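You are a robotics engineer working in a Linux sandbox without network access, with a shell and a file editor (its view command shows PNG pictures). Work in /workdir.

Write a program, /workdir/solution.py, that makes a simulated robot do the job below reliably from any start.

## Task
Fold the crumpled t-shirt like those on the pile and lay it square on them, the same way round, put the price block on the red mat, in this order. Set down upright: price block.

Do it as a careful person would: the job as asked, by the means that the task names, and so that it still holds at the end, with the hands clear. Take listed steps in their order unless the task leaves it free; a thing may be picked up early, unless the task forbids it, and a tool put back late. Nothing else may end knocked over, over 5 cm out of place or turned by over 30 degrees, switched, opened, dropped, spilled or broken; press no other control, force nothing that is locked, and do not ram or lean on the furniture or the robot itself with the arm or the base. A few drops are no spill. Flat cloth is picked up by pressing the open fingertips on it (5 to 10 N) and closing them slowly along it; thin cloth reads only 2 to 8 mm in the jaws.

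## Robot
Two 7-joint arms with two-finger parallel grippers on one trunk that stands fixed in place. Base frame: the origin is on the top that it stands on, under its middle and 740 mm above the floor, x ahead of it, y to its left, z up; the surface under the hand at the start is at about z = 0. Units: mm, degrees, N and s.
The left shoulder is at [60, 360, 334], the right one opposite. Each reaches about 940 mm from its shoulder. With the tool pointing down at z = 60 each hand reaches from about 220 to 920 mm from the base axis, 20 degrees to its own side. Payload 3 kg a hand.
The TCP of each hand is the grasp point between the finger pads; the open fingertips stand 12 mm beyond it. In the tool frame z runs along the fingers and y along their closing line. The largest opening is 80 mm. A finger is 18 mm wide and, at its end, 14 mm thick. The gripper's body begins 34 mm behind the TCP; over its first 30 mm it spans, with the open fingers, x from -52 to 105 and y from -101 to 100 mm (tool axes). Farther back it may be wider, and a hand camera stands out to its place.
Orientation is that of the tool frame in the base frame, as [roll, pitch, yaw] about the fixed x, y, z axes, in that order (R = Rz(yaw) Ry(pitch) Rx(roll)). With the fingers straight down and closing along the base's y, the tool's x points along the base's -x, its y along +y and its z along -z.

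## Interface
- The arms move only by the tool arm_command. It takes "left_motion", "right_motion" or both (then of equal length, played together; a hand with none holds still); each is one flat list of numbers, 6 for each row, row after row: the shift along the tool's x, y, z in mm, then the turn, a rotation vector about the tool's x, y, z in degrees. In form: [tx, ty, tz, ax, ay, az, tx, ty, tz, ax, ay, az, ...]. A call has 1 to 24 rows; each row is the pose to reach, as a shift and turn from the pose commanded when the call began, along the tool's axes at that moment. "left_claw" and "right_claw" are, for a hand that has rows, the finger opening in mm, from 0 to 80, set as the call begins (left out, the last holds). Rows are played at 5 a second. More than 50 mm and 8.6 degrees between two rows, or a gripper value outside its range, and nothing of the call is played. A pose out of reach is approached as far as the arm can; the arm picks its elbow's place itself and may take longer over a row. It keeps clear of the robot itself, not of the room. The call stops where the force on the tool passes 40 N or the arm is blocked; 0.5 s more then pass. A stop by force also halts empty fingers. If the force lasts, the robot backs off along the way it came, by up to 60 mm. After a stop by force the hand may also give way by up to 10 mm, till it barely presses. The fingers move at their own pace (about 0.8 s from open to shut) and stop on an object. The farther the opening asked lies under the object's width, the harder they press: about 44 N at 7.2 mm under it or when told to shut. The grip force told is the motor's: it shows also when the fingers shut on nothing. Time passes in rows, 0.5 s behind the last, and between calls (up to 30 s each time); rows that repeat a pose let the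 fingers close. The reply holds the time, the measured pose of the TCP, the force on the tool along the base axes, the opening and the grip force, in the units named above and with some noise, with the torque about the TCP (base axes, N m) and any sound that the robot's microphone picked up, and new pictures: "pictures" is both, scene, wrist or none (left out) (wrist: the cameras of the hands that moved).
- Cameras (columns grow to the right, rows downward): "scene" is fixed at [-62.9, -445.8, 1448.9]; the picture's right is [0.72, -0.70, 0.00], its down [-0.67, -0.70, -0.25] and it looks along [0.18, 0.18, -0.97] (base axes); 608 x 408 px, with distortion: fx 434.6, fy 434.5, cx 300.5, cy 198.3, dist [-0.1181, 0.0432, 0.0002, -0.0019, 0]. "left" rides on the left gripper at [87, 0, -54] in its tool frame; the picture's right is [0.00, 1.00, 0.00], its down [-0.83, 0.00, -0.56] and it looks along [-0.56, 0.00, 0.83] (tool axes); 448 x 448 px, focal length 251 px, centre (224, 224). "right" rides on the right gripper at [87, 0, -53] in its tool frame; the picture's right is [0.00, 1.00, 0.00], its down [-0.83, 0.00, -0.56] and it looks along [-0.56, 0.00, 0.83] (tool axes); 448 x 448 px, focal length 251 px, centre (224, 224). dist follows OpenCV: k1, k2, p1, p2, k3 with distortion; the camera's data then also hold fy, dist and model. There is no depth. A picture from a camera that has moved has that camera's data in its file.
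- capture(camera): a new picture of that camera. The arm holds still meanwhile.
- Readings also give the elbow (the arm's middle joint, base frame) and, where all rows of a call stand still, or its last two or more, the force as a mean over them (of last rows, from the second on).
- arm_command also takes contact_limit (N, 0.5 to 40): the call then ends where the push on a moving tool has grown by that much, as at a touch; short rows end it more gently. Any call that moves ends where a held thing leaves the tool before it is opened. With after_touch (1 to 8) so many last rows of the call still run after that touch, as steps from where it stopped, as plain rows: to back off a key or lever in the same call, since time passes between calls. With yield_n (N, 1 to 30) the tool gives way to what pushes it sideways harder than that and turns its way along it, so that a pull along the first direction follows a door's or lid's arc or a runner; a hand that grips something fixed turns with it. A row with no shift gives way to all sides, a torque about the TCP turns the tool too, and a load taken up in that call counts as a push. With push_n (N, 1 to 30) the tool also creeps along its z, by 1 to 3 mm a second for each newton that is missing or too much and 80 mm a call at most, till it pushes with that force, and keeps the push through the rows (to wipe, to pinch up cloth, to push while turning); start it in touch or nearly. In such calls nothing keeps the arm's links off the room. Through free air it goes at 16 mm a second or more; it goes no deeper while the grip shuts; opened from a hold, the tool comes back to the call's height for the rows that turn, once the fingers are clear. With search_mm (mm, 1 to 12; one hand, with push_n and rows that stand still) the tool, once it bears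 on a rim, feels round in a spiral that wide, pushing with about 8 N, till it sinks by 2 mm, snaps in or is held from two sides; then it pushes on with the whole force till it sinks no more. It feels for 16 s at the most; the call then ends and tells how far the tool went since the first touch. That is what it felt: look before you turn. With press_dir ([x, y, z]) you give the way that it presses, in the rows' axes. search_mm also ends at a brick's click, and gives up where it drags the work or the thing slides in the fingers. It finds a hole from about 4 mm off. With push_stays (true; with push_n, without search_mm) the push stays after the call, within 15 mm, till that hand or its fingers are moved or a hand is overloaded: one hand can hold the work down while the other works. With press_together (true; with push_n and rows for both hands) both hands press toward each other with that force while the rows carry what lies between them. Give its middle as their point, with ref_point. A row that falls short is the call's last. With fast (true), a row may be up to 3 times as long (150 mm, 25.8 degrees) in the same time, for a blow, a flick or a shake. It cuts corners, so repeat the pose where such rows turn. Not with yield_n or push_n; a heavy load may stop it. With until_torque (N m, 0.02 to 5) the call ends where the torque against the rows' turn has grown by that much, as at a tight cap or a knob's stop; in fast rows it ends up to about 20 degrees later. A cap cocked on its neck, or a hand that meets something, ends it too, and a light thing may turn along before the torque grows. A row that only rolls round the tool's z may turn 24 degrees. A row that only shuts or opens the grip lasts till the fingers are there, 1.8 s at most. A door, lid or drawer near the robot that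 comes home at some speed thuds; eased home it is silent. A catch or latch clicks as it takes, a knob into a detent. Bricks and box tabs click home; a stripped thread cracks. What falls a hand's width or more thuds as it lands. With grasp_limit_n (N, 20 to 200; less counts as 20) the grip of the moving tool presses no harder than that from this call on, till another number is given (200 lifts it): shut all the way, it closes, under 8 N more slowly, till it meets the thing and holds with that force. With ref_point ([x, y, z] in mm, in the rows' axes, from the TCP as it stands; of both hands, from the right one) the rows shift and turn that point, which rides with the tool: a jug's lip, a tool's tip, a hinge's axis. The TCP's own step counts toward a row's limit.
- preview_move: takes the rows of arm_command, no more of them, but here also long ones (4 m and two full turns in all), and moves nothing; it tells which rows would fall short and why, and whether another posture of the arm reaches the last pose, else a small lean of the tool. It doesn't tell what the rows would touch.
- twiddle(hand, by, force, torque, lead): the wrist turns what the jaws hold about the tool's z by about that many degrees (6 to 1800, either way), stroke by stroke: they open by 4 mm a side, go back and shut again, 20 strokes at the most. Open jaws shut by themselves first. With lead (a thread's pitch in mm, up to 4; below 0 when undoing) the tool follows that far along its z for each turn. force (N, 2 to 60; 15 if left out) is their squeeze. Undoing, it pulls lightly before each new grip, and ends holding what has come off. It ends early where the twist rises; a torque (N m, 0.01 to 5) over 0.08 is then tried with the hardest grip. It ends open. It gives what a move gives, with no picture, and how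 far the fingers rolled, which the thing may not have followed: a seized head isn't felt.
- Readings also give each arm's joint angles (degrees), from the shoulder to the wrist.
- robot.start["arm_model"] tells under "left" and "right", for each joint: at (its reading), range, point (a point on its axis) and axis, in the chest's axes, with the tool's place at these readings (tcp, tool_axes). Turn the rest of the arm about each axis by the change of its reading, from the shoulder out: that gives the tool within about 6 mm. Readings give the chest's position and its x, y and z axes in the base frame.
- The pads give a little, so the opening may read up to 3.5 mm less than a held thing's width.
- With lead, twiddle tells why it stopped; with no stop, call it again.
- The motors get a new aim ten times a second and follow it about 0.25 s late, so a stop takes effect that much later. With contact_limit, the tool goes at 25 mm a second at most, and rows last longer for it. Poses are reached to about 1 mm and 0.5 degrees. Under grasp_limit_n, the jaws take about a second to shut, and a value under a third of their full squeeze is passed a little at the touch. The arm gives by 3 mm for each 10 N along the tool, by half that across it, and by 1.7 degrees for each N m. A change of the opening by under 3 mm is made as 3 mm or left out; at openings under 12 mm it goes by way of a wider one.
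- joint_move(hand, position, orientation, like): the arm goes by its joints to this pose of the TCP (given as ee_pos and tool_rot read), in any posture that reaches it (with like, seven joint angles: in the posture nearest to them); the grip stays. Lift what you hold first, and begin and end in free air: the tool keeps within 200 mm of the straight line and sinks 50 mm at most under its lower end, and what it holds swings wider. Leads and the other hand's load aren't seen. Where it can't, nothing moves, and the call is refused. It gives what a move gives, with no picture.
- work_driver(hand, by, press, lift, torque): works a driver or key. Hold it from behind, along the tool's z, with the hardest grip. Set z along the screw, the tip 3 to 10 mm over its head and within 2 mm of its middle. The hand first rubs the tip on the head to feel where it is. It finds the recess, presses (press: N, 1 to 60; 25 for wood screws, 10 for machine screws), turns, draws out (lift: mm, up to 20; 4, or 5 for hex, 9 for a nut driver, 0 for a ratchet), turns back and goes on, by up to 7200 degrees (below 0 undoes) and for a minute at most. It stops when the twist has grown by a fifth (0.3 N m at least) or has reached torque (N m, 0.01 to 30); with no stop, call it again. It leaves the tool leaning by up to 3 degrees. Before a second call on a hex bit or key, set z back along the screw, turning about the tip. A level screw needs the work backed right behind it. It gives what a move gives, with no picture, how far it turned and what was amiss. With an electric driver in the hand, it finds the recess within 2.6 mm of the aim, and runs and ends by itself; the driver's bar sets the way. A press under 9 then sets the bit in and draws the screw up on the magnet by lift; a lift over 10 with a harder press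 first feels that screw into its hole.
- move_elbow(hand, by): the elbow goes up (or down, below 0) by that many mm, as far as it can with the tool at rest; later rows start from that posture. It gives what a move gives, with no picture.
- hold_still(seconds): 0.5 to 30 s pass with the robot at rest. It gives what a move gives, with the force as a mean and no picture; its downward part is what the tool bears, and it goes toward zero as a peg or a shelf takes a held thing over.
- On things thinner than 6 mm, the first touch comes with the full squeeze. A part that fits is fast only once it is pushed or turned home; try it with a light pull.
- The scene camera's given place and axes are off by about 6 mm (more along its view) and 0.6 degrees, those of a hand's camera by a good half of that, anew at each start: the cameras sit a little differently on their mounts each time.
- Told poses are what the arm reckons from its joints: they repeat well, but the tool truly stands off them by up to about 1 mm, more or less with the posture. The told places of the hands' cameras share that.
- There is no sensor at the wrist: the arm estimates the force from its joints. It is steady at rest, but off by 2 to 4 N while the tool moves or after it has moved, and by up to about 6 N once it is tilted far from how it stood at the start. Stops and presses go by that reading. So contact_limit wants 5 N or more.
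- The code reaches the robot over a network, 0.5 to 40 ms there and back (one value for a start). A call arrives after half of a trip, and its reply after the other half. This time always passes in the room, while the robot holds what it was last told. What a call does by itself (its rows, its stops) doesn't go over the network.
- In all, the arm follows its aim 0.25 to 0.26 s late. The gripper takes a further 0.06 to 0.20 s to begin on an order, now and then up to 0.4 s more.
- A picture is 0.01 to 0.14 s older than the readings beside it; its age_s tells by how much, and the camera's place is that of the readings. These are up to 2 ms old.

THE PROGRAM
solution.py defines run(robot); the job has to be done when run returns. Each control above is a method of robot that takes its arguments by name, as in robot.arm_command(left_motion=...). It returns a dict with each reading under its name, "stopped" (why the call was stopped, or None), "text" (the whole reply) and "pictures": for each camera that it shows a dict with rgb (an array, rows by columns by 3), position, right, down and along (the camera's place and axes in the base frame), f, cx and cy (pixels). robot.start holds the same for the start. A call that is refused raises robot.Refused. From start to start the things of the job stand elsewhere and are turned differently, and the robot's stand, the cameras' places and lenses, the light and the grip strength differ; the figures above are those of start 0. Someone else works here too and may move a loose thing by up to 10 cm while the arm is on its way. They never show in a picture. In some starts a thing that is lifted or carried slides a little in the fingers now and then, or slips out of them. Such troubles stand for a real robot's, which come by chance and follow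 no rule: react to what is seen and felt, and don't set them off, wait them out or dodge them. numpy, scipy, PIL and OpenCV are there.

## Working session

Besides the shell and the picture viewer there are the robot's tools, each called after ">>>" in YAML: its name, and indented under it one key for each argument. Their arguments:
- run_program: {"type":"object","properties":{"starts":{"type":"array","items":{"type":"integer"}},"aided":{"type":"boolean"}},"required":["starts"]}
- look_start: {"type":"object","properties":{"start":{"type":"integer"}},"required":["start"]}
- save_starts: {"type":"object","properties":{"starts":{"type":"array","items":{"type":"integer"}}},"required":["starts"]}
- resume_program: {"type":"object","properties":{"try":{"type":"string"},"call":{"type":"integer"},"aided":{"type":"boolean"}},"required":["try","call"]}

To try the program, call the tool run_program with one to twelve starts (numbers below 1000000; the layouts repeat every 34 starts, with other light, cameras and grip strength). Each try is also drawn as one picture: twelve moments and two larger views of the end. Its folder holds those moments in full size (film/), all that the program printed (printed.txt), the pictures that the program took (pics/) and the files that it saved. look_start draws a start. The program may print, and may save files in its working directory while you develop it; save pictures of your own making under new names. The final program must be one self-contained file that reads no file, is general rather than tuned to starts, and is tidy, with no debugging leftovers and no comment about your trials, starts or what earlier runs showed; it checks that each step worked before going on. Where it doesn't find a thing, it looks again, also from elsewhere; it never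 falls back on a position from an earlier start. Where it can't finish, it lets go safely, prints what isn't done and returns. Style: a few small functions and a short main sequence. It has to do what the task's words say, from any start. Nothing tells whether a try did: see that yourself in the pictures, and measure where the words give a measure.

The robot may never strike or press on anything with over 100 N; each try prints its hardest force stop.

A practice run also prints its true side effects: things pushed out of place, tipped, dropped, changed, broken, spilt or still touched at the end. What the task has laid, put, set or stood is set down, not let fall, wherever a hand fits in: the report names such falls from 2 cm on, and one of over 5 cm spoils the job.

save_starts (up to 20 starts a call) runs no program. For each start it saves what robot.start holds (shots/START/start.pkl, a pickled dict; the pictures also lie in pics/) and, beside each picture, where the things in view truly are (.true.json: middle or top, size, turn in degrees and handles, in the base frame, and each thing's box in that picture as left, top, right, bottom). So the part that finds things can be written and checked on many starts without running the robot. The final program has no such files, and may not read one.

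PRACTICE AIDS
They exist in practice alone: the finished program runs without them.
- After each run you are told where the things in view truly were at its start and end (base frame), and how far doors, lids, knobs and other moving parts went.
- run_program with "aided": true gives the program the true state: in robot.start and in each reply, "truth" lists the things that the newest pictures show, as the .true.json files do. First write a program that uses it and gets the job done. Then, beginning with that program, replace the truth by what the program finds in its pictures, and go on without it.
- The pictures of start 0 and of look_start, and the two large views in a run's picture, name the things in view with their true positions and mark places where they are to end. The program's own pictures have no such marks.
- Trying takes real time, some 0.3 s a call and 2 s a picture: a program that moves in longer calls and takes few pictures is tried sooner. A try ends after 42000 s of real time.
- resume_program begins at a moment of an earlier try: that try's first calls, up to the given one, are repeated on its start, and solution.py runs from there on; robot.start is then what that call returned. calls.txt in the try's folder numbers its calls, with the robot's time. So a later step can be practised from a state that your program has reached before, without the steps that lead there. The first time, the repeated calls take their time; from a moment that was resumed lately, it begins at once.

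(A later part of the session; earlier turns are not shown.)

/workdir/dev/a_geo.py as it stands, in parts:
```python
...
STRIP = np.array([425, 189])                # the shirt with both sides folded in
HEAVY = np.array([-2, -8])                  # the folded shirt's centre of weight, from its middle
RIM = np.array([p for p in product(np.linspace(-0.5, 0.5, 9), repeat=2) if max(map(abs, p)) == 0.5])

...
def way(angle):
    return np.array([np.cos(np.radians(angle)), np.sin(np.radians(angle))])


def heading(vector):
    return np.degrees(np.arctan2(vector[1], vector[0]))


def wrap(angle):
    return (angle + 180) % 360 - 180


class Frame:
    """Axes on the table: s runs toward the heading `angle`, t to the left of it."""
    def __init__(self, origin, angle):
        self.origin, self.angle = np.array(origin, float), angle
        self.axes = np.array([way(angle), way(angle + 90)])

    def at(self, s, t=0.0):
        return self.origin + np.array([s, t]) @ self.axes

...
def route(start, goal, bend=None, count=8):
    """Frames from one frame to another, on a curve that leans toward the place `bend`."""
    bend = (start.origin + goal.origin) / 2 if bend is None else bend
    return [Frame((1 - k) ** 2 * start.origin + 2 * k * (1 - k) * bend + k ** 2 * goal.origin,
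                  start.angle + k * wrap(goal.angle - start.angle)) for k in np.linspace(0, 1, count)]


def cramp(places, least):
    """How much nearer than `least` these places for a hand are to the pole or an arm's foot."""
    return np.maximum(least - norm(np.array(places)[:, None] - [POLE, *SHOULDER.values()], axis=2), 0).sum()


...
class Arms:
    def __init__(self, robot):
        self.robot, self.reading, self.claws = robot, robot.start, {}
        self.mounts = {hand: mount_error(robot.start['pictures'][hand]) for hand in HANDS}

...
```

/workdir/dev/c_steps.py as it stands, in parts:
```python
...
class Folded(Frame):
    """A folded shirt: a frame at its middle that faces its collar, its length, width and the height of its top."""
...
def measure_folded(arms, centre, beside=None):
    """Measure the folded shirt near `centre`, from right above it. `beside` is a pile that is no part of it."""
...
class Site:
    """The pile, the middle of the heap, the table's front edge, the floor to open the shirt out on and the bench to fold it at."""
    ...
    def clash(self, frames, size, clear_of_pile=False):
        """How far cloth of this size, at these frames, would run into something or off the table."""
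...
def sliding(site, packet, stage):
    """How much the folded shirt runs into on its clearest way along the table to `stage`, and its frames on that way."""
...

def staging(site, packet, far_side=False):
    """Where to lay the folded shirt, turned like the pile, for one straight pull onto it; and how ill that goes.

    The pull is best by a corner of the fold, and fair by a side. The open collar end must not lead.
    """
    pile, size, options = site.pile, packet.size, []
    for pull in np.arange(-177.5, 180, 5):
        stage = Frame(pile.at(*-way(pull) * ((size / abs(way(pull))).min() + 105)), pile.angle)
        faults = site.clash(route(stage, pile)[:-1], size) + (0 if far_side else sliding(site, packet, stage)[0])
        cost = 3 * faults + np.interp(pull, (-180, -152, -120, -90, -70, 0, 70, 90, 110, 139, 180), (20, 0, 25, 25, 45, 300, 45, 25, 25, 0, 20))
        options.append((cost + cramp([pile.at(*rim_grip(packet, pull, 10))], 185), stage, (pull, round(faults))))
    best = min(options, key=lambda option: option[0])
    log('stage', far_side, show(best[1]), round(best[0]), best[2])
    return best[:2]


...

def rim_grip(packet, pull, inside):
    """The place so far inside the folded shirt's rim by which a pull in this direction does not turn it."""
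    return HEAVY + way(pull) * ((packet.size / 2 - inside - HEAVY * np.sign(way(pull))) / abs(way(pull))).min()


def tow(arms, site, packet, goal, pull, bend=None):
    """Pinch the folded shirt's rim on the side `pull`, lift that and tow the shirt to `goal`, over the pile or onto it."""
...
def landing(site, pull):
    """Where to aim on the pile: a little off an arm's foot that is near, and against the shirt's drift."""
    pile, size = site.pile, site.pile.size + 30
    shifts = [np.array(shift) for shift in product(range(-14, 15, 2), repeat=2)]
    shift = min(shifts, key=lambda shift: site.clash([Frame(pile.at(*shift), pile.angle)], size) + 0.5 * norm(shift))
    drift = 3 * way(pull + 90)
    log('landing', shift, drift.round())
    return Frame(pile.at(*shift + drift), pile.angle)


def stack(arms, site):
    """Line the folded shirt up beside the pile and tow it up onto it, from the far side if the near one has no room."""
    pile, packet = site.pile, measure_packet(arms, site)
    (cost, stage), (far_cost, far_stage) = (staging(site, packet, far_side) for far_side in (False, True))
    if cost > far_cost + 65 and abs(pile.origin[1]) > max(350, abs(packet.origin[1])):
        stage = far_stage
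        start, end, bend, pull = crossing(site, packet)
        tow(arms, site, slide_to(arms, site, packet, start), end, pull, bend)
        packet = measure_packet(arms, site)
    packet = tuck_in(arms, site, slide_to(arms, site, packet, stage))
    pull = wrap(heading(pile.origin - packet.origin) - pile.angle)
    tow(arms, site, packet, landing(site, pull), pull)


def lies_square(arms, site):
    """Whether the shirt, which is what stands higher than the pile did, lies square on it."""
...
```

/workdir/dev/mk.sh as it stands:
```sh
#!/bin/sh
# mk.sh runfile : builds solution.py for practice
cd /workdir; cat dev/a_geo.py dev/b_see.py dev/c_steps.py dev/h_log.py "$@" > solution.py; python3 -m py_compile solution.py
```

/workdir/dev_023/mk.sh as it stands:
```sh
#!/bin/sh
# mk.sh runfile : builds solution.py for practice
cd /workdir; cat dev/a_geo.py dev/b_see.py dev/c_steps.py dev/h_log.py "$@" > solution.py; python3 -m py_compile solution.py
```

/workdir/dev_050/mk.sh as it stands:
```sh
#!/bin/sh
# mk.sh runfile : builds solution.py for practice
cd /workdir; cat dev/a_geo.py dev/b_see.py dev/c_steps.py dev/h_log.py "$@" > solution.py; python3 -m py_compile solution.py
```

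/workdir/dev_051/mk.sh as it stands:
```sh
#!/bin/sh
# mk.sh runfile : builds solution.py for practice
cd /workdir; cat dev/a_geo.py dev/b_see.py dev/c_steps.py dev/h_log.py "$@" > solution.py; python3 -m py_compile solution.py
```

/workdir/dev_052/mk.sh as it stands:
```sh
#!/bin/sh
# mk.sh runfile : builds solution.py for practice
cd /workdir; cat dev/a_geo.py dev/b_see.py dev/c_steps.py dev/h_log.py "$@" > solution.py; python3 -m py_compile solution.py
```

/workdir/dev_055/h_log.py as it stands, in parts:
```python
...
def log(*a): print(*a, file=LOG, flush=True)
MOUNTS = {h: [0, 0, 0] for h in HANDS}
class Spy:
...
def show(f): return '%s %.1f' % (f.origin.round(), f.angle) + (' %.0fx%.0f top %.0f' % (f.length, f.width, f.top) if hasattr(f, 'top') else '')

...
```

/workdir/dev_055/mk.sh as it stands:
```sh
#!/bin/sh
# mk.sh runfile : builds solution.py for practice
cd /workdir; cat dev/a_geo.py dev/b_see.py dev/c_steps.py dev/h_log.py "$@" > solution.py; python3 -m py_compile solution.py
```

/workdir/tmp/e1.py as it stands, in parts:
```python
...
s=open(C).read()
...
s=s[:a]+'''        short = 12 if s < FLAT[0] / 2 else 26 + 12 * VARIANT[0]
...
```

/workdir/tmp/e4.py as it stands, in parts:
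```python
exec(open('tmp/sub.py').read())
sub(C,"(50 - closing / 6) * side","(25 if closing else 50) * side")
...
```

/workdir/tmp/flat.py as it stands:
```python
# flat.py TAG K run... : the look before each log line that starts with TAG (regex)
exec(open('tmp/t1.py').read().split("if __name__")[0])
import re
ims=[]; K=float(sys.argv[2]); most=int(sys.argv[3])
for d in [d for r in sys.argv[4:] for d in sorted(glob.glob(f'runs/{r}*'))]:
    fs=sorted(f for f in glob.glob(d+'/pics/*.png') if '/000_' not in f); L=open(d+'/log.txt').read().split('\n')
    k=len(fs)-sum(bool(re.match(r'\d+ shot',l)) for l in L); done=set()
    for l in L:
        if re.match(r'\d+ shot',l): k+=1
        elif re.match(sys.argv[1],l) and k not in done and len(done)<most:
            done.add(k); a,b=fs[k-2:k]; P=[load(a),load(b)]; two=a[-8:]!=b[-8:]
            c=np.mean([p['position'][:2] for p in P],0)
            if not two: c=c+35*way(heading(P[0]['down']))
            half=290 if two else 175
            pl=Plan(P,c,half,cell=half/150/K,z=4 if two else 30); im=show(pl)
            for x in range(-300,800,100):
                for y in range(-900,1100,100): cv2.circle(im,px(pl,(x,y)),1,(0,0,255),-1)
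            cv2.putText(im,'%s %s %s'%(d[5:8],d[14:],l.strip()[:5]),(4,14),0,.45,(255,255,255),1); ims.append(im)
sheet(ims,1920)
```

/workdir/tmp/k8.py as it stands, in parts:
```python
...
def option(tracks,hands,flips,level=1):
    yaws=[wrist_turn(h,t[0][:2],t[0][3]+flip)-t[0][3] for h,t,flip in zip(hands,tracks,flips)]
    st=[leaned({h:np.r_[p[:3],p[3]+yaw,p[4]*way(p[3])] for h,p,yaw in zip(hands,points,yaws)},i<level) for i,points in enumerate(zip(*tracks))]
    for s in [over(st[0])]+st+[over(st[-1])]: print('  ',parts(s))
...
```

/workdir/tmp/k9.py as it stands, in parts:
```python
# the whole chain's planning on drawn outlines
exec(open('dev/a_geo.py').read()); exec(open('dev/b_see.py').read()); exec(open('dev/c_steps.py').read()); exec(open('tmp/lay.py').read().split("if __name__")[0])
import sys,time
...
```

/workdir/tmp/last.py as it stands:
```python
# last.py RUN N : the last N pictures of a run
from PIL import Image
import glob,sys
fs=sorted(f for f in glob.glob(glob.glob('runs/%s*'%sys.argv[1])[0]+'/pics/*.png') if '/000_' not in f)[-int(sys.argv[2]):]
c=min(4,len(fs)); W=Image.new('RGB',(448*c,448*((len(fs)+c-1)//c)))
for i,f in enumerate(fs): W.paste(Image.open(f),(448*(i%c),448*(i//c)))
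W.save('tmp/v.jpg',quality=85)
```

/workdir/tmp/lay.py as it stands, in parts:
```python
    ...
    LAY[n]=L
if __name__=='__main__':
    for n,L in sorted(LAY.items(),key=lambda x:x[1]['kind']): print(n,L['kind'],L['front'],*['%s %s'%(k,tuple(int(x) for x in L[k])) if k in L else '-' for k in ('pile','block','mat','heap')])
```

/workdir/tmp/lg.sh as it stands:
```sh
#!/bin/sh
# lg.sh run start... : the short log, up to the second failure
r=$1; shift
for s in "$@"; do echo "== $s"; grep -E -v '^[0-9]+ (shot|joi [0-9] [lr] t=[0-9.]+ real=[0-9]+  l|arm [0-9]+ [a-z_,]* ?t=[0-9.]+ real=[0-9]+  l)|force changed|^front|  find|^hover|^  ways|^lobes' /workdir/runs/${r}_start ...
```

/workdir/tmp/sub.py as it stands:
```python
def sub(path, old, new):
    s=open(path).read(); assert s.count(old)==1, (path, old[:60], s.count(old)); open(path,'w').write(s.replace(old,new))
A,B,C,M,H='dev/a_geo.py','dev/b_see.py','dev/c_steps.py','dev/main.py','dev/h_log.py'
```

```bash
cd /workdir; python3 tmp/fin.py 055_start153 055_start160 055_start167 055_start157 055_start161
```

```text
(no output)
```

View /workdir/tmp/v.jpg

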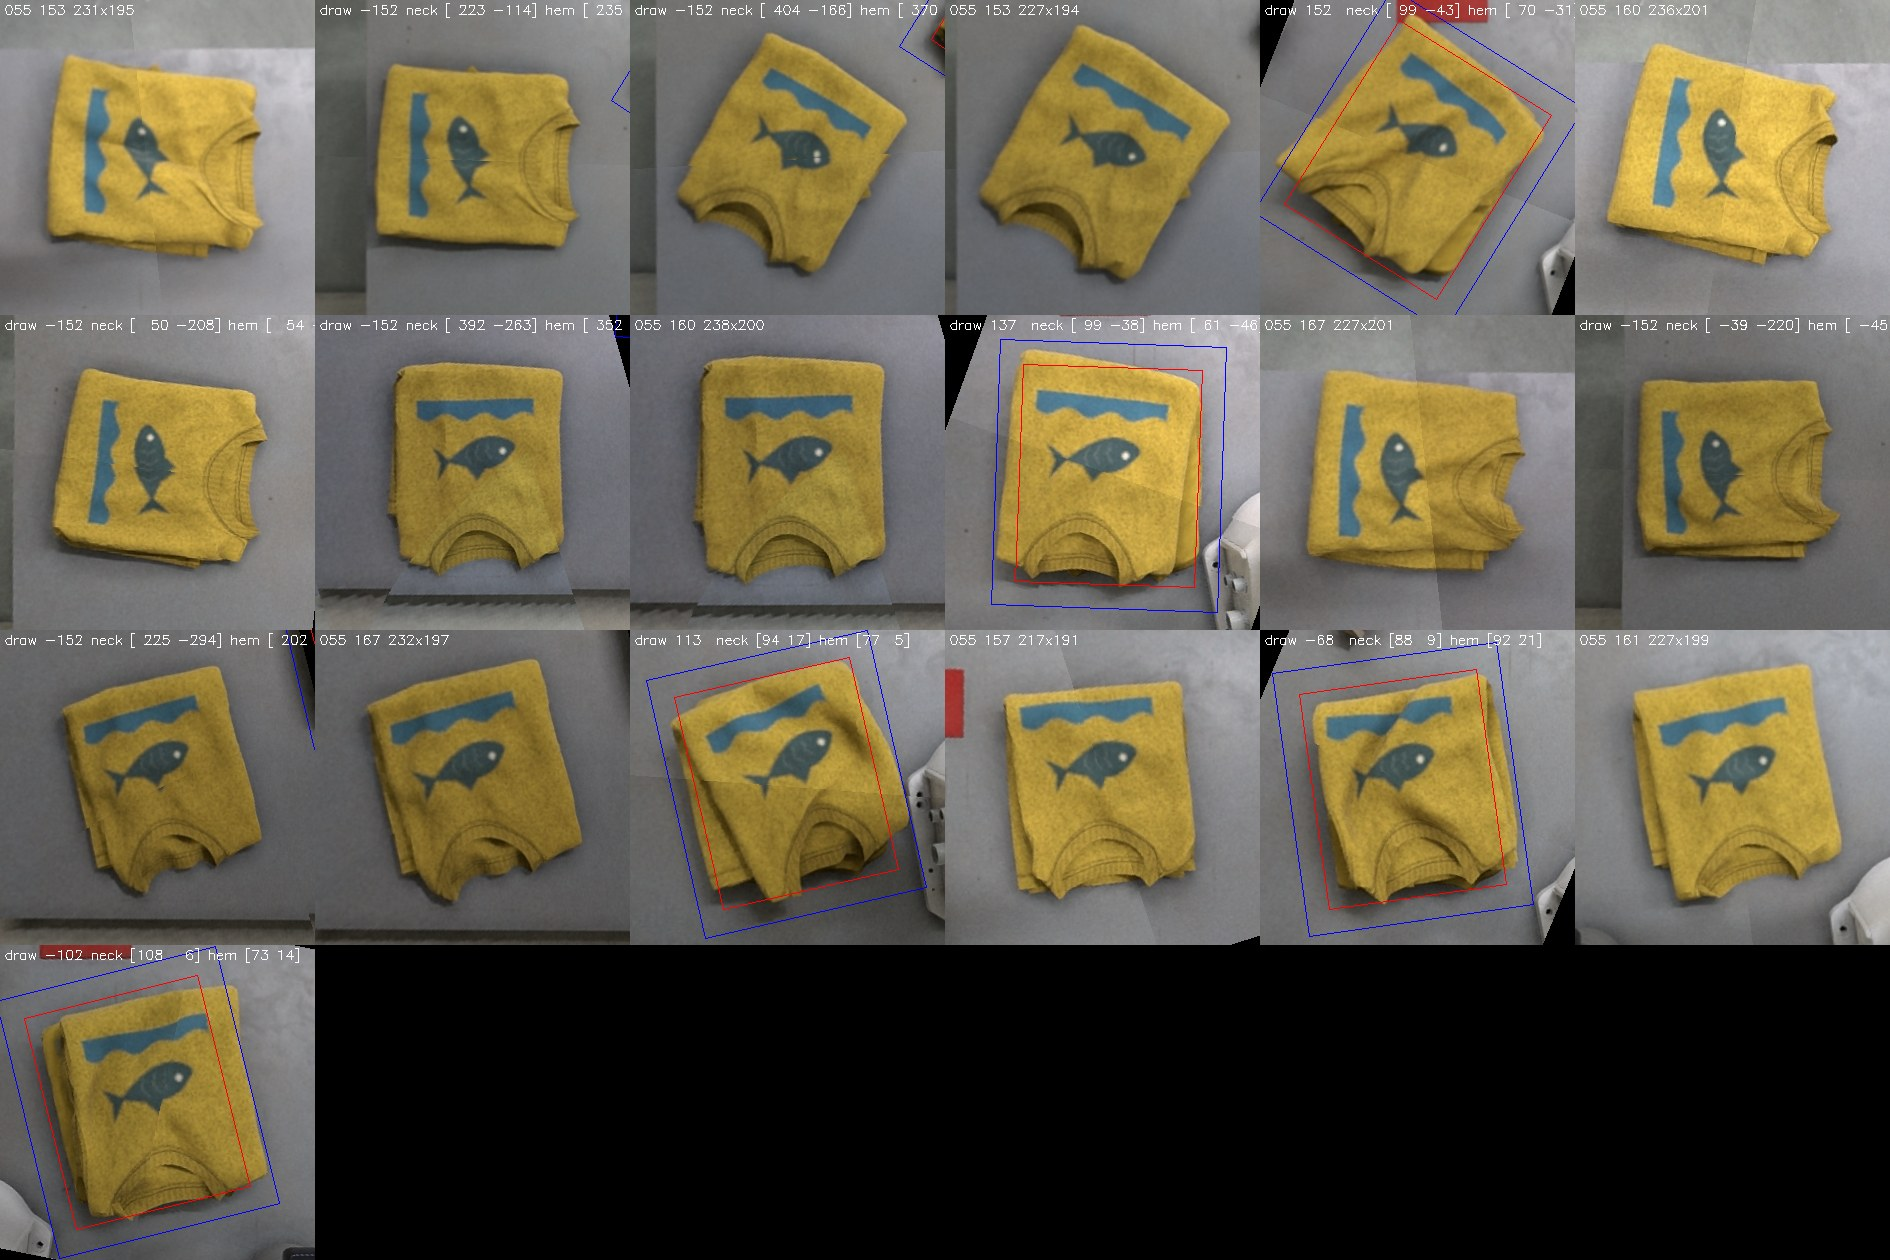

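```bash
cd /workdir; for s in 153 160 167; do grep -n -B3 -A16 '^landing' runs/055_start$s/log.txt | cut -c1-150 | sed -E 's/ r\(330.*//' ; grep '^site' runs/055_start$s/log.txt; done
```

```text
195-folded [  6. 885.] 150.3 227x194 top 24
196-peep 1 -6 4
197-peep -1 0 1
198:landing [0 0] [-1. -3.]
199-draw 152 [-82.  34.] 54
200-  ways [(('l', (-90,)), 81, 44), (('l', (90,)), 162, 94), (('r', (90,)), 953, 880)] row 3/27 [('l:pile.h-', 44), ('l:j1', 0), ('l:j3', 0)] [[75, 7
201-163 joi 0 l t=324.7 real=2059  l(75 793 122) F3 o80.0 j10,-24,141,-26 r(331 -640 480) F-1 o80.0 j-37,0,134,-11
202-165 arm 11  t=327.5 real=2071  l(75 793 19) F4 o54.0 j27,-22,138,-23 r(331 -640 480) F-1 o80.0 j-37,0,134,-11
203-166 arm 1  t=328.3 real=2076  l(75 793 19) F4 o54.0 j27,-22,138,-23 r(331 -640 480) F-1 o80.0 j-37,0,134,-11
204-167 arm 5  t=329.8 real=2090  l(60 815 20) F2 o6.1 j29,-22,135,-22 r(331 -640 480) F-1 o80.0 j-37,0,134,-11
205-leans [-25, -25, -25, -25, -25, -26, -26, -26, -26, -26]
206-168 arm 17  t=333.8 real=2135  l(234 514 71) F3 o6.1 j0,-3,167,-4 r(331 -640 480) F0 o80.0 j-37,0,134,-11
207-169 arm 7  t=336.1 real=2156  l(243 496 98) F2 o30.0 j-8,-1,169,-2 r(331 -640 480) F0 o80.0 j-37,0,134,-11
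208-170 arm 5  t=337.7 real=2157  l(244 497 178) F1 o80.0 j-21,1,164,-1 r(331 -640 480) F0 o80.0 j-37,0,134,-11
209-171 joi 0 l t=339.7 real=2158  l(227 607 329) F0 o80.0 j-35,-1,150,2 r(331 -640 480) F0 o80.0 j-37,0,134,-11
210-172 shot left [([[111, 638, 52], [157, 676, 50], [238, 652, 50], [145, 549, 51]], [116.0, 682.0, 43.0], 0.28, 75.0)]
211-173 joi 0 l t=341.0 real=2159  l(152 637 330) F1 o80.0 j-36,-1,150,-1 r(331 -640 480) F0 o80.0 j-37,0,134,-11
212-174 shot left [([[111, 638, 52], [157, 676, 50], [238, 652, 50], [145, 549, 51]], [116.0, 682.0, 43.0], 0.28, 75.0)]
213-folded [180. 594.] 137.5 228x208 top 66
214-square [-114. -113.] [101.  84.]
site 469.0 [266. 122.] [67.  0.] 0.0 [[325.0, 791.0]] {'left': [1.6, 1.6, 2.0], 'right': [-0.4, 0.4, 0.9]}
194-folded [-129.  829.] -180.0 238x200 top 22
195-peep 1 54 4
196-peep -1 36 4
197:landing [  4 -14] [-2. -2.]
198-draw 137 [-83.  68.] 65
199-  ways [(('l', (-90,)), 51, 11), (('l', (90,)), 201, 138), (('r', (90,)), 744, 672)] 
200-162 joi 0 l t=312.9 real=2011  l(-21 739 122) F1 o79.8 j6,-21,146,-31
201-164 arm 11  t=315.7 real=2023  l(-22 740 21) F3 o64.7 j24,-21,143,-30
202-165 arm 1  t=316.4 real=2029  l(-22 740 20) F3 o64.7 j24,-21,143,-30
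203-166 arm 5  t=318.0 real=2045  l(-45 761 22) F8 o5.7 j26,-21,139,-29
204-leans [-30, -30, -30, -30, -30, -31, -31, -31, -31, -31]
205-167 arm 20  t=322.5 real=2090  l(232 490 70) F2 o5.7 j0,4,167,3
206-168 arm 7  t=329.2 real=2152  l(248 475 98) F1 o29.6 j-6,6,167,6
207-169 arm 5  t=330.8 real=2153  l(247 476 178) F3 o80.0 j-20,9,164,7
208-170 joi 0 l t=332.4 real=2154  l(197 569 330) F0 o80.0 j-45,-2,156,1
209-171 shot left [([[77, 568, 59], [101, 639, 51], [139, 548, 55], [125, 616, 53]], [50.0, 596.0, 43.0], 0.3, 67.0)]
210-172 joi 0 l t=333.6 real=2156  l(122 595 330) F2 o80.0 j-46,-1,157,-2
211-173 shot left [([[77, 568, 59], [101, 639, 51], [139, 548, 55], [125, 616, 53]], [50.0, 596.0, 43.0], 0.3, 67.0)]
212-folded [152. 562.] 174.8 237x211 top 60
213-square [-119. -116.] [104.  74.]
site 471.0 [172. 129.] [69.  0.] 0.0 [[388.0, 730.0]] {'left': [1.9, 2.5, 0.4], 'right': [-2.7, 0.9, 7.0]}
198-folded [-121.  843.] -167.5 232x197 top 20
199-peep 1 30 2
200-peep -1 12 1
201:landing [0 0] [-3. -1.]
202-draw 113 [-29.  54.] 66
203-  ways [(('l', (-90,)), 68, 17), (('l', (90,)), 99, 57), (('r', (90,)), 918, 846)] 
204-165 joi 0 l t=311.1 real=1959  l(-62 769 122) F0 o80.0 j12,-34,142,-37 r(329 -640 480) F-1 o79.7 j-37,0,134,-11
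205-167 arm 11  t=313.9 real=1973  l(-62 770 21) F2 o65.9 j30,-30,138,-33
206-168 arm 1  t=314.6 real=1981  l(-62 770 21) F3 o65.9 j30,-30,138,-33
207-169 arm 5  t=316.6 real=2004  l(-81 798 22) F5 o6.2 j33,-30,133,-31
208-leans [-35, -35, -35, -36, -36, -36, -36, -37, -37, -37]
209-170 arm 17  t=320.6 real=2051  l(119 532 67) F2 o6.1 j0,-18,169,-13
210-171 arm 7  t=322.9 real=2078  l(130 517 94) F0 o30.2 j-7,-16,171,-12
211-172 arm 5  t=324.4 real=2084  l(131 517 176) F0 o80.0 j-17,-11,164,-10
212-173 joi 0 l t=326.1 real=2085  l(108 622 330) F0 o80.0 j-41,-2,154,0
213-174 shot left [([[14, 530, 60], [-26, 605, 53], [54, 634, 59], [82, 565, 47]], [-20.0, 552.0, 48.0], 0.29, 80.0)]
214-175 joi 0 l t=327.3 real=2086  l(27 628 330) F0 o80.0 j-40,-1,153,-3
215-176 shot left [([[14, 530, 60], [-26, 605, 53], [54, 634, 59], [82, 565, 47]], [-20.0, 552.0, 48.0], 0.29, 80.0)]
216-folded [ 64. 589.] -161.6 226x222 top 60
217-square [-108. -102.] [107. 108.]
site 471.0 [183. 110.] [69.  0.] 0.0 [[355.0, 732.0]] {'left': [3.0, 2.2, 3.6], 'right': [0.0, 0.0, 0.0]}
```

```bash
cd /workdir; cat > dev/r12.py <<'E'
CASES = {153: ((177, 591), 147.6, (224, 183), 36, (6, 885), 469, (325, 791), {'left': [1.6, 1.6, 2.0], 'right': [-0.4, 0.4, 0.9]}),
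         160: ((148, 550), 177.8, (223, 185), 36, (-129, 829), 471, (388, 730), {'left': [1.9, 2.5, 0.4], 'right': [-2.7, 0.9, 7.0]}),
         167: ((66, 591), -166.7, (228, 186), 33, (-121, 843), 471, (355, 732), {'left': [3.0, 2.2, 3.6], 'right': [0.0, 0.0, 0.0]})}
def stub(case):
    origin, angle, size, top, shirt, front, block, mounts = CASES[case]
    MOUNTS.update(mounts)
    pile = Folded.__new__(Folded); Frame.__init__(pile, origin, angle)
    pile.length, pile.width = pile.size = np.array(size, float); pile.top = top; pile.rim = pile.origin + RIM * pile.size @ pile.axes
    site = Site.__new__(Site); site.pile, site.front, site.blocks, site.shirt = pile, front, [np.array(block, float)], np.array(shirt, float)
    return site
def run(robot):
    site = stub(CASE); robot = Spy(robot); arms = Arms(robot)
    pile = measure_folded(arms, site.pile.origin) if 0 else site.pile
    log('folded', show(pile))
    stack(arms, site)
    lies_square(arms, site)
E
cat > tmp/case.sh <<'E'
#!/bin/sh
# case.sh N 'python lines'
cd /workdir; printf 'CASE = %s\n%s\n' "$1" "$2" > tmp/case.py; sh dev/mk.sh dev/r12.py tmp/case.py
E
python3 - <<'E'
exec(open('tmp/sub.py').read())
sub(A,"HEAVY = np.array([-2, -8])                  # the folded shirt's centre of weight, from its middle\n","")
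sub(C,"""    return HEAVY + way(pull) * ((packet.size / 2 - inside - HEAVY * np.sign(way(pull))) / abs(way(pull))).min()""",
"""    heavy = np.array([-2, -3 + SKEW * np.sign(wrap(pull))])
    return heavy + way(pull) * ((packet.size / 2 - inside - heavy * np.sign(way(pull))) / abs(way(pull))).min()""")
sub(C,"def rim_grip(","SKEW = 5\n\n\ndef rim_grip(")
sub(C,"drift = 3 * way(pull + 90)","drift = 3 * way(pull + 90) * (pull < 0)")
E
sh tmp/case.sh 153 ''; sed -n 160,164p runs/055_start153/calls.txt
```

```text
160 320.9 s capture
161 322.0 s joint_move
162 322.1 s capture
163 324.7 s joint_move
164 324.8 s preview_move
```

>>> resume_program:
  try: "055_start153"
  call: 162
  aided: true

```text
start 153: the program ran to its end; ended at 358 s after 26 calls; force stops 0; side effects: none; picture: runs/058_start153/film.png
truly, at the start (base frame, mm): yellow t-shirt middle [267.0, 122.0, 28.0], its own corners (two of the hem, then the upper outer ends) [[332.0, 115.0, 2.0], [288.0, 196.0, 2.0], [253.0, 217.0, 1.0], [324.0, 48.0, 1.0]], the middle of its top edge [165.0, 124.0, 2.0], 20% lying open; price block middle [326.0, 787.0, 17.0], turned 147.0 degrees; red mat top [375.0, 575.0, 3.0], turned 90.0 degrees; folded yellow t-shirt middle [177.0, 593.0, 31.0], turned 58.0 degrees; folded yellow t-shirt middle [168.0, 590.0, 10.0], turned 55.0 degrees
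truly, at the end (base frame, mm): yellow t-shirt middle [182.0, 590.0, 54.0], its own corners (two of the hem, then the upper outer ends) [[93.0, 617.0, 52.0], [133.0, 659.0, 50.0], [215.0, 649.0, 50.0], [139.0, 532.0, 50.0]], the middle of its top edge [91.0, 661.0, 43.0], 29% lying open; price block middle [326.0, 787.0, 17.0], turned 147.0 degrees; red mat top [375.0, 575.0, 3.0], turned 90.0 degrees; folded yellow t-shirt middle [177.0, 592.0, 31.0], turned 58.0 degrees
```

```bash
cd /workdir; N=60 W=150 sh tmp/lg.sh 058 153; python3 tmp/land.py 058; python3 tmp/fin.py 058
```

```text
== 153
trueblock (326.0, 787.0, -123.0)
folded [177. 591.] 147.6 224x183 top 36
folded [ 6. 885.] 149.7 227x193 top 24
stage False [-25. 878.] 147.6 9 (np.float64(157.5), 0)
stage True [-25. 878.] 147.6 9 (np.float64(157.5), 0)
truepile (177.0, 593.0, 148.0)
folded [-24. 878.] 147.6 231x193 top 22
peep 1 -12 5
peep -1 -6 1
landing [0 0] [-0. -0.]
draw 157 [-83. 36.] 53
leans [-22, -22, -22, -23, -23, -24, -24, -25, -25, -25]
folded [173. 591.] 145.1 228x193 top 64
square [-105. -93.] [105. 90.]
058 153 157 [-83.  36.] 5  231x193 pre   0 prt   0 [67  3] aim ['0', '0'] -> ang   2 c [-2  4] sq [ 0 -2] [210 183] pile 224x183
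```

View /workdir/tmp/v.jpg

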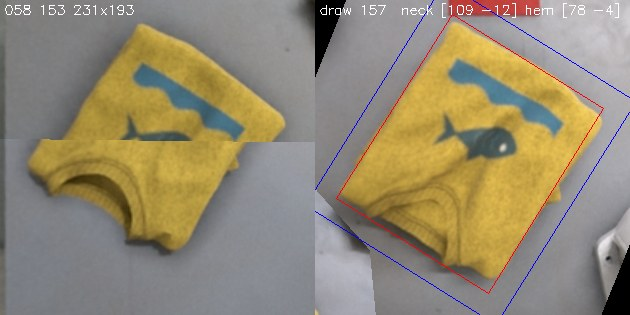

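```bash
cd /workdir; grep -n -B3 '^folded \[ 62. 912\|^folded \[  62' runs/055_start167/log.txt | cut -c1-100; grep -n -B3 '^folded \[ *118' runs/055_start160/log.txt | cut -c1-100; python3 - <<'E'
exec(open('tmp/sub.py').read())
sub(A,'''def cramp(places''','''def bend_of(start, goal):
    """The place that a route leans toward if it is to curve as much as the frames turn."""
    chord = goal.origin - start.origin
    return start.origin + (chord + np.tan(np.radians(wrap(goal.angle - start.angle) / 2)) * chord[::-1] * [1, -1]) / 2


def cramp(places''')
sub(C,'''    for pull in np.arange(-177.5, 180, 5):
        stage = Frame(pile.at(*-way(pull) * ((size / abs(way(pull))).min() + 105)), pile.angle)
        faults = site.clash(route(stage, pile)[:-1], size) + (0 if far_side else sliding(site, packet, stage)[0])
        cost = 3 * faults + np.interp(pull, (-180, -152, -120, -90, -70, 0, 70, 90, 110, 139, 180), (20, 0, 25, 25, 45, 300, 45, 25, 25, 0, 20))
        options.append((cost + cramp([pile.at(*rim_grip(packet, pull, 10))], 185), stage, (pull, round(faults))))
''','''    for chord, swerve in product(np.arange(-177.5, 180, 5), SWERVES):
        stage = Frame(pile.at(*-way(chord) * ((size / abs(way(chord))).min() + 105 + 0.6 * abs(swerve))), pile.angle - swerve)
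        pull = pull_of(stage, pile)
        cost = np.interp(pull, (-180, -152, -120, -90, -70, 0, 70, 90, 120, 135, 152, 180), (20, 0, 25, 25, 45, 300, 45, 45, 45, 5, 0, 20))
        if cost < 150:
            faults = site.clash(route(stage, pile, bend_of(stage, pile))[:-1], size) + (0 if far_side else sliding(site, packet, stage)[0])
            options.append((cost + 3 * faults + 0.4 * abs(swerve) + cramp([pile.at(*rim_grip(packet, pull, 10))], 185), stage, (pull, swerve, round(faults))))
''')
sub(C,'''def staging(site''','''SWERVES = (0, -20, 20, -40, 40, -60, 60)


def pull_of(start, goal):
    """The side by which the folded shirt has to be towed, on a curve, from one frame to the other."""
    return wrap(heading(goal.origin - start.origin) - goal.angle + 0.3 * wrap(goal.angle - start.angle))


def staging(site''')
sub(C,'''    pull = wrap(heading(pile.origin - packet.origin) - pile.angle)
    tow(arms, site, packet, landing(site, pull), pull)''','''    pull = pull_of(packet, pile)
    goal = landing(site, pull)
    tow(arms, site, packet, goal, pull, bend_of(packet, goal))''')
E
cat > tmp/stg.py <<'E'
src=''.join(open('dev/%s.py'%f).read() for f in ('a_geo','b_see','c_steps'))
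exec(src); exec(open('tmp/lay.py').read().split("if __name__")[0].replace('exec(','#exec(') if 0 else '')
import time
def show(f): return '%s %.1f' % (f.origin.round(), f.angle)
def log(*a): print('   ',*a)
L={2:(61,572,167,471),7:(145,568,162,471),17:(177,593,148,470),24:(148,555,178,469),27:(127,640,-169,419),28:(170,565,156,470),31:(68,590,-167,470),20:(43,563,172,373),
5:(158,601,-157,469),21:(185,596,-174,520),32:(186,603,-158,469),33:(204,548,-159,519),9:(227,90,158,517),10:(250,130,169,520),12:(273,151,173,521)}
import sys
for k,(x,y,a,front) in L.items():
    pile=Folded.__new__(Folded); Frame.__init__(pile,(x,y),a); pile.size=np.array([225.,185]); pile.top=35; pile.rim=pile.origin+RIM*pile.size@pile.axes
    site=Site.__new__(Site); site.pile,site.front,site.blocks=pile,front,[]
    pk=Frame((290,-115) if y>400 else (290,-190),180); pk.size=np.array([228.,196]); print(k); t=time.time()
    staging(site,pk); 
    if y>400: staging(site,pk,True)
print(time.time()-t)
E
python3 tmp/stg.py | sed 's/np.float64//g'
```

```text
183-152 shot left [([[94, 832, 9], [22, 834, 12], [17, 919, 18], [92, 919, 5]], [57.0, 813.0, 3.0], 
184-153 joi 0 l t=293.1 real=1864  l(20 946 330) F0 o80.0 j17,-2,93,0 r(330 -640 480) F0 o79.7 j-37,
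185-154 shot left [([[94, 832, 9], [22, 834, 12], [17, 919, 18], [92, 919, 5]], [57.0, 813.0, 3.0], 
186:folded [ 62. 912.] -90.0 230x196 top 26
179-149 shot left [([[136, 796, 17], [69, 817, 9], [154, 855, 14], [86, 843, 11]], [105.0, 765.0, 2.
180-150 joi 0 l t=293.9 real=1934  l(86 909 330) F2 o79.8 j9,-5,103,0 r(330 -640 480) F0 o79.6 j-37,
181-151 shot left [([[136, 796, 17], [69, 817, 9], [154, 855, 14], [86, 843, 11]], [105.0, 765.0, 2.
182:folded [118. 864.] -97.9 240x203 top 22
2
    stage False [360. 819.] 107.0 117 ((70.5), 60, 1)
    stage True [-122.  895.] 167.0 73 ((132.5), 0, 0)
7
    stage False [-117.  835.] 182.0 193 ((146.5), -20, 61)
    stage True [-109.  826.] 162.0 0 ((152.5), 0, 0)
17
    stage False [-100.  821.] 188.0 181 ((160.5), -40, 53)
    stage True [-27. 879.] 148.0 4 ((157.5), 0, 0)
24
    stage False [-134.  832.] 178.0 192 ((137.5), 0, 63)
    stage True [-134.  832.] 178.0 4 ((137.5), 0, 0)
27
    stage False [302. 376.] -169.0 102 ((-67.5), 0, 16)
    stage True [-171.  861.] -169.0 12 ((132.5), 0, 0)
28
    stage False [-89. 838.] 196.0 183 ((145.5), -40, 55)
    stage True [-55. 848.] 156.0 0 ((152.5), 0, 0)
31
    stage False [299. 926.] -187.0 185 ((48.5), 20, 1)
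    stage True [-108.  889.] -227.0 57 ((125.5), 60, 0)
20
    stage False [262. 820.] 172.0 250 ((57.5), 0, 41)
    stage True [-242.  807.] 172.0 48 ((147.5), 0, 2)
5
    stage False [336. 352.] -157.0 38 ((-77.5), 0, 0)
    stage True [-121.  831.] -217.0 30 ((135.5), 60, 0)
21
    stage False [372. 314.] -154.0 68 ((-68.5), -20, 3)
    stage True [-93. 842.] -174.0 12 ((132.5), 0, 0)
32
    stage False [311. 329.] -158.0 28 ((-87.5), 0, 0)
    stage True [-128.  788.] -178.0 17 ((133.5), 20, 0)
33
    stage False [324. 272.] -159.0 28 ((-87.5), 0, 0)
    stage True [324. 272.] -159.0 28 ((-87.5), 0, 0)
9
    stage False [ 203. -220.] 158.0 42 ((-72.50000000000001), 0, 0)
10
    stage False [ 154. -157.] 169.0 25 ((-97.5), 0, 0)
12
    stage False [ 171. -137.] 173.0 25 ((-102.49999999999999), 0, 0)
1.338341474533081
```

```bash
cd /workdir; sed -i 's/(-121, 843), 471/(62, 912), 471/; s/(-129, 829), 471/(118, 864), 471/' dev/r12.py; sh tmp/case.sh 167 ''
```

```text
(no output)
```

>>> resume_program:
  try: "055_start167"
  call: 154
  aided: true

```text
start 167: the program ran to its end; ended at 342 s after 26 calls; force stops 0; side effects: none; picture: runs/059_start167/film.png
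truly, at the start (base frame, mm): yellow t-shirt middle [182.0, 112.0, 28.0], its own corners (two of the hem, then the upper outer ends) [[242.0, 85.0, 2.0], [226.0, 176.0, 2.0], [199.0, 207.0, 1.0], [215.0, 24.0, 1.0]], the middle of its top edge [86.0, 145.0, 2.0], 20% lying open; price block middle [352.0, 732.0, 17.0], turned -16.0 degrees; red mat top [375.0, 575.0, 3.0], turned 90.0 degrees; folded yellow t-shirt middle [68.0, 590.0, 31.0], turned 103.0 degrees; folded yellow t-shirt middle [58.0, 578.0, 10.0], turned 100.0 degrees
truly, at the end (base frame, mm): yellow t-shirt middle [49.0, 609.0, 51.0], its own corners (two of the hem, then the upper outer ends) [[-58.0, 579.0, 64.0], [-65.0, 663.0, 37.0], [24.0, 667.0, 58.0], [33.0, 598.0, 46.0]], the middle of its top edge [-38.0, 571.0, 65.0], 30% lying open; price block middle [352.0, 732.0, 17.0], turned -16.0 degrees; red mat top [375.0, 575.0, 3.0], turned 90.0 degrees; folded yellow t-shirt middle [68.0, 590.0, 31.0], turned 103.0 degrees; folded yellow t-shirt middle [58.0, 578.0, 10.0], turned 100.0 degrees
```

```bash
cd /workdir; N=60 W=150 sh tmp/lg.sh 059 167; python3 tmp/land.py 059; python3 tmp/fin.py 059
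```

```text
== 167
trueblock (352.0, 732.0, 74.0)
folded [ 66. 591.] -166.7 228x186 top 33
folded [ 63. 913.] -90.0 230x194 top 26
stage False [-110. 887.] -226.7 60 (np.float64(125.5), 60, 1)
stage True [-110. 887.] -226.7 57 (np.float64(125.5), 60, 0)
truepile (68.0, 590.0, -167.0)
folded [-115. 885.] 135.0 228x199 top 18
peep 1 24 3
peep -1 60 3
landing [0 0] [-0. -0.]
draw 126 [-50. 68.] 57
leans [-34, -34, -34, -33, -27, -20, -14, -15, -16, -17]
folded [ 51. 595.] -172.5 246x221 top 58
square [ -94. -112.] [126. 91.]
059 167 126 [-50.  68.] 5  228x199 pre -58 prt   1 [76 -5] aim ['0', '0'] -> ang   7 c [13 -4] sq [ 16 -10] [220 203] pile 228x186
```

View /workdir/tmp/v.jpg

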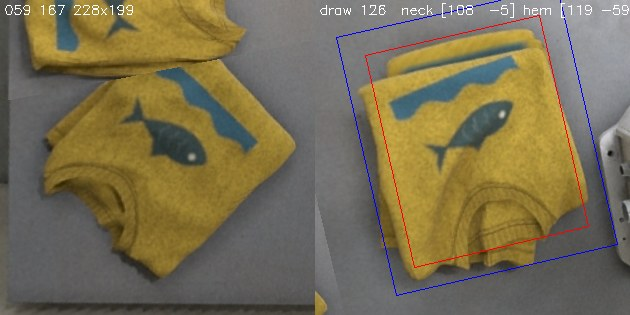

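```bash
cd /workdir; cp dev/a_geo.py tmp/a_sw.py; cp dev/c_steps.py tmp/c_sw.py; python3 - <<'E'
exec(open('tmp/sub.py').read())
s=open(A).read(); i=s.index('def bend_of'); j=s.index('def cramp'); open(A,'w').write(s[:i]+s[j:])
s=open(C).read(); i=s.index('SWERVES = '); j=s.index('def staging'); s=s[:i]+s[j:]
i=s.index('    for chord, swerve in'); j=s.index("    best = min(options, key=lambda option: option[0])\n    log('stage'")
s=s[:i]+'''    for pull in np.arange(-177.5, 180, 5):
        stage = Frame(pile.at(*-way(pull) * ((size / abs(way(pull))).min() + 105)), pile.angle)
        faults = site.clash(route(stage, pile)[:-1], size) + (0 if far_side else sliding(site, packet, stage)[0])
        cost = 3 * faults + np.interp(pull, (-180, -152, -120, -90, -70, 0, 70, 90, 120, 135, 152, 180), (20, 0, 25, 25, 45, 300, 45, 45, 45, 5, 0, 20))
        options.append((cost + cramp([pile.at(*rim_grip(packet, pull, 10))], 185), stage, (pull, round(faults))))
'''+s[j:]
open(C,'w').write(s)
sub(C,'''    pull = pull_of(packet, pile)
    goal = landing(site, pull)
    tow(arms, site, packet, goal, pull, bend_of(packet, goal))''','''    pull = wrap(heading(pile.origin - packet.origin) - pile.angle)
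    tow(arms, site, packet, landing(site, pull), pull)''')
E
sh tmp/case.sh 167 'TABLE = (835, 1040)'
```

```text
(no output)
```

>>> resume_program:
  try: "055_start167"
  call: 154
  aided: true

```text
start 167: the program crashed; ended at 341 s after 34 calls; force stops 0; side effects: none; picture: runs/060_start167/film.png
truly, at the start (base frame, mm): yellow t-shirt middle [182.0, 112.0, 28.0], its own corners (two of the hem, then the upper outer ends) [[242.0, 85.0, 2.0], [226.0, 176.0, 2.0], [199.0, 207.0, 1.0], [215.0, 24.0, 1.0]], the middle of its top edge [86.0, 145.0, 2.0], 20% lying open; price block middle [352.0, 732.0, 17.0], turned -16.0 degrees; red mat top [375.0, 575.0, 3.0], turned 90.0 degrees; folded yellow t-shirt middle [68.0, 590.0, 31.0], turned 103.0 degrees; folded yellow t-shirt middle [58.0, 578.0, 10.0], turned 100.0 degrees
truly, at the end (base frame, mm): yellow t-shirt middle [-179.0, 772.0, 12.0], its own corners (two of the hem, then the upper outer ends) [[-263.0, 729.0, 9.0], [-273.0, 802.0, 11.0], [-189.0, 816.0, 17.0], [-179.0, 741.0, 5.0]], the middle of its top edge [-288.0, 765.0, -6.0], 27% lying open; price block middle [352.0, 732.0, 17.0], turned -16.0 degrees; red mat top [375.0, 575.0, 3.0], turned 90.0 degrees
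Traceback (most recent call last):
  File "solution.py", line 1262, in run
    stack(arms, site)
    ~~~~~^^^^^^^^^^^^
  File "solution.py", line 1099, in stack
    packet = tuck_in(arms, site, slide_to(arms, site, packet, stage))
  File "solution.py", line 1021, in tuck_in
    stations = arms.start_on(ways_along([track], site.pile, len(track)))
  File "solution.py", line 363, in start_on
    raise Failed('the arms cannot reach there')
<run_path>.Failed: the arms cannot reach there
```

```bash
cd /workdir; N=60 W=150 sh tmp/lg.sh 060 167; python3 tmp/land.py 060; python3 tmp/fin.py 060
```

```text
== 167
trueblock (352.0, 732.0, 74.0)
folded [ 66. 591.] -166.7 228x186 top 33
folded [ 63. 912.] -90.0 228x194 top 27
stage False [-205. 812.] -166.7 25 (np.float64(127.5), 0)
stage True [-205. 812.] -166.7 25 (np.float64(127.5), 0)
truepile (68.0, 590.0, -167.0)
folded [-184. 846.] -156.8 255x162 top -6
folded [-210. 827.] -157.0 239x147 top -6
folded [-212. 822.] -157.2 248x140 top -6
peep 1 -54 0
peep -1 42 18Traceback (most recent call last):
  File "/workdir/tmp/fin.py", line 27, in <module>
    sheet(ims,1920)
    ~~~~~^^^^^^^^^^
  File "<string>", line 16, in sheet
    return _nx.concatenate(arrs, 1, dtype=dtype, casting=casting)
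           ~~~~~~~~~~~~~~~^^^^^^^^^^^^^^^^^^^^^^^^^^^^^^^^^^^^^^^
ValueError: need at least one array to concatenate
```

View /workdir/tmp/v.jpg

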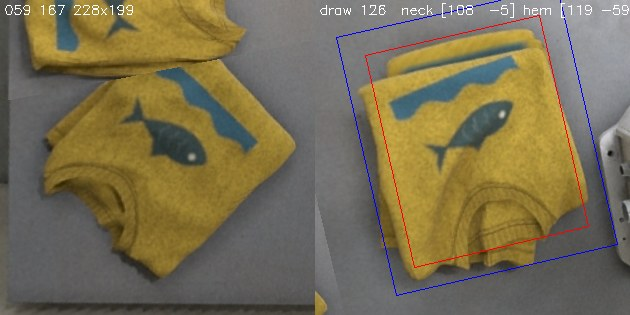

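```bash
cd /workdir; python3 tmp/last.py 060 4; grep -E 'joi|arm' runs/060_start167/log.txt | sed -E 's/ r\(3.*//' | cut -c1-110 | tail -16
```

```text
11 joi 0 l t=309.7 real=65  l(-180 859 330) F-1 o80.0 j-2,-10,123,-14
13 joi 0 l t=311.7 real=66  l(-252 830 330) F-2 o78.8 j-5,0,133,-66
15 joi 0 l t=314.6 real=69  l(-190 840 130) F0 o80.0 j17,-2,129,-3
17 arm 6  t=316.4 real=73  l(-190 840 30) F1 o80.0 j31,0,127,-4
18 arm 9 push_n t=318.7 real=91  l(-191 840 21) F9 o79.8 j32,-1,126,-4
19 arm 7 push_n t=320.6 real=106  l(-212 809 21) F9 o80.0 j31,-8,131,-13
20 arm 3  t=321.8 real=112  l(-212 807 97) F-1 o80.0 j19,-13,134,-16
21 joi 0 l t=324.4 real=113  l(-181 858 330) F-1 o80.0 j-2,-6,123,-14
23 joi 0 l t=326.4 real=114  l(-252 830 329) F-1 o78.7 j-5,-7,133,-66
25 joi 0 l t=329.4 real=117  l(-210 825 130) F-1 o80.0 j17,-15,130,-26
27 arm 7  t=331.4 real=121  l(-210 824 30) F0 o80.0 j32,-16,127,-19
28 arm 9 push_n t=333.7 real=141  l(-213 825 20) F10 o80.0 j33,-15,126,-18
29 arm 7 push_n t=335.8 real=160  l(-206 810 19) F10 o79.7 j30,-1,130,-12
30 arm 3  t=336.9 real=167  l(-205 808 94) F0 o80.0 j19,-2,134,-10
31 joi 0 l t=339.4 real=168  l(-180 859 330) F0 o80.0 j-2,2,123,-13
33 joi 0 l t=341.5 real=170  l(-252 829 330) F-1 o78.8 j-5,0,133,-66
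```

View /workdir/tmp/v.jpg

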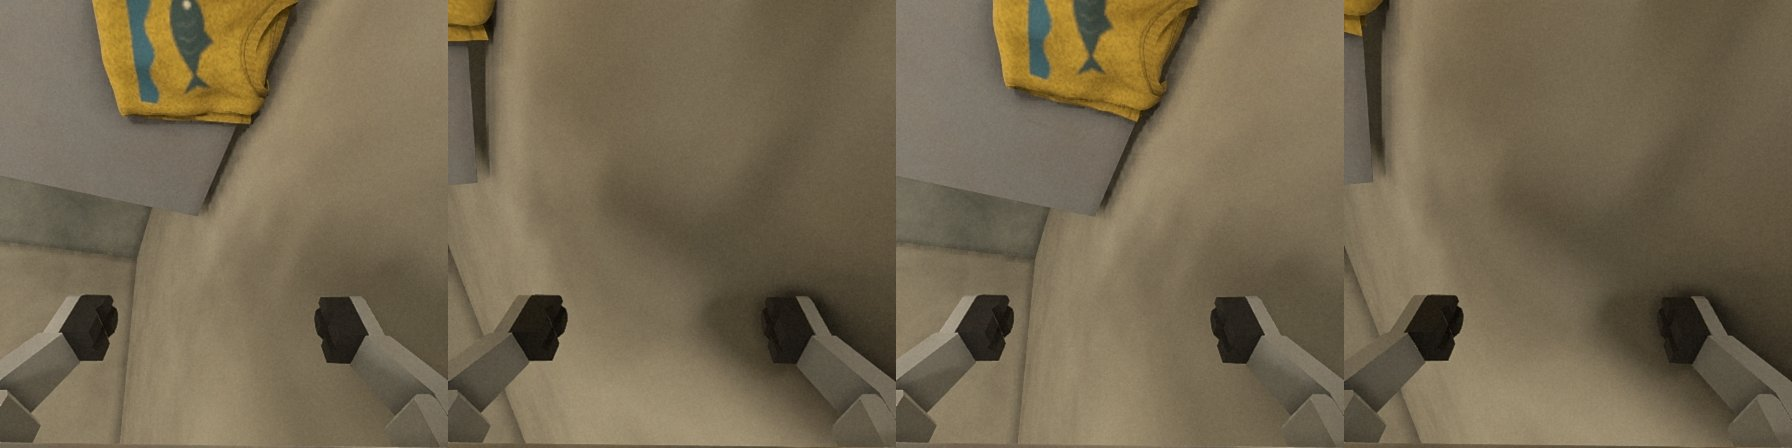

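```bash
cd /workdir; grep -n -B4 -A22 '^peep 1' runs/055_start162/log.txt | sed -E 's/ l\(330.*r\(/ r(/; s/\[\(\[.*//' | cut -c1-120; grep -E '^(site|folded)' runs/055_start162/log.txt;  python3 tmp/flat.py '^  grip|^strip|^folded' 1.3 8 055_start162
```

```text
163-137 shot right 
164-138 joi 0 r t=252.5 real=1568  r(580 -271 330) F1 o79.9 j1,2,115,4
165-139 shot right 
166-folded [ 537. -301.] 4.4 223x212 top 22
167:peep 1 -18 14
168-  ways [(('r', (90,)), 10, 0), (('r', (-90,)), 10, 0), (('l', (-90,)), 14, 0)] 
169-140 joi 0 r t=255.9 real=1571  r(510 -174 122) F-1 o79.9 j11,1,140,-1
170-142 arm 17  t=260.6 real=1594  r(510 -189 76) F-3 o9.6 j17,1,140,-1
171-143 arm 1  t=261.9 real=1595  r(510 -189 76) F-3 o79.5 j18,1,140,-1
172-144 joi 0 r t=264.6 real=1597  r(563 -347 330) F0 o79.5 j0,-3,116,3
173-145 shot right 
174-146 joi 0 r t=265.7 real=1598  r(579 -268 330) F0 o79.5 j1,0,115,4
175-147 shot right 
176-folded [ 537. -303.] 4.4 225x209 top 21
177-landing [ 10 -10] [ 2. -3.]
178-draw -147 [-80. -58.] 56
179-  ways [(('r', (-90,)), 39, 9), (('r', (90,)), 40, 10), (('l', (-90,)), 341, 282)] 
180-148 joi 0 r t=268.2 real=1601  r(439 -384 122) F0 o79.5 j2,16,151,28
181-150 arm 11  t=271.0 real=1620  r(440 -384 20) F1 o55.4 j21,16,148,31
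182-151 arm 1  t=271.7 real=1627  r(440 -384 20) F1 o55.4 j21,16,148,31
183-152 arm 5  t=273.2 real=1650  r(462 -369 21) F9 o5.9 j22,16,145,30
184-leans [-21, -21, -21, -21, -22, -22, -22, -22, -22, -22]
185-truepile (234.0, -523.0, 1.0)
186-153 arm 20  t=277.7 real=1737  r(167 -594 65) F5 o6.3 j1,-17,166,-4
187-154 arm 7  t=280.4 real=1797  r(151 -607 91) F-2 o30.4 j-4,-20,165,-9
188-155 arm 5  t=282.0 real=1798  r(151 -607 172) F0 o79.9 j-21,-19,164,-12
189-156 joi 0 r t=283.3 real=1799  r(228 -568 330) F-1 o79.9 j-41,0,154,0
folded [ 238. -516.] 2.3 226x187 top 32
site 677.0 [ 210. -126.] [ 592. -108.] 180.0 [[76.0, -754.0]] {'left': [-1.1, 1.8, -0.7], 'right': [-1.5, -1.3, -4.1]}
folded [ 239. -517.] 3.0 228x186 top 30
folded [514.  13.] 0.0 222x208 top 24
folded [ 537. -301.] 4.4 223x212 top 22
folded [ 537. -303.] 4.4 225x209 top 21
folded [ 240. -519.] 4.7 234x216 top 63
```

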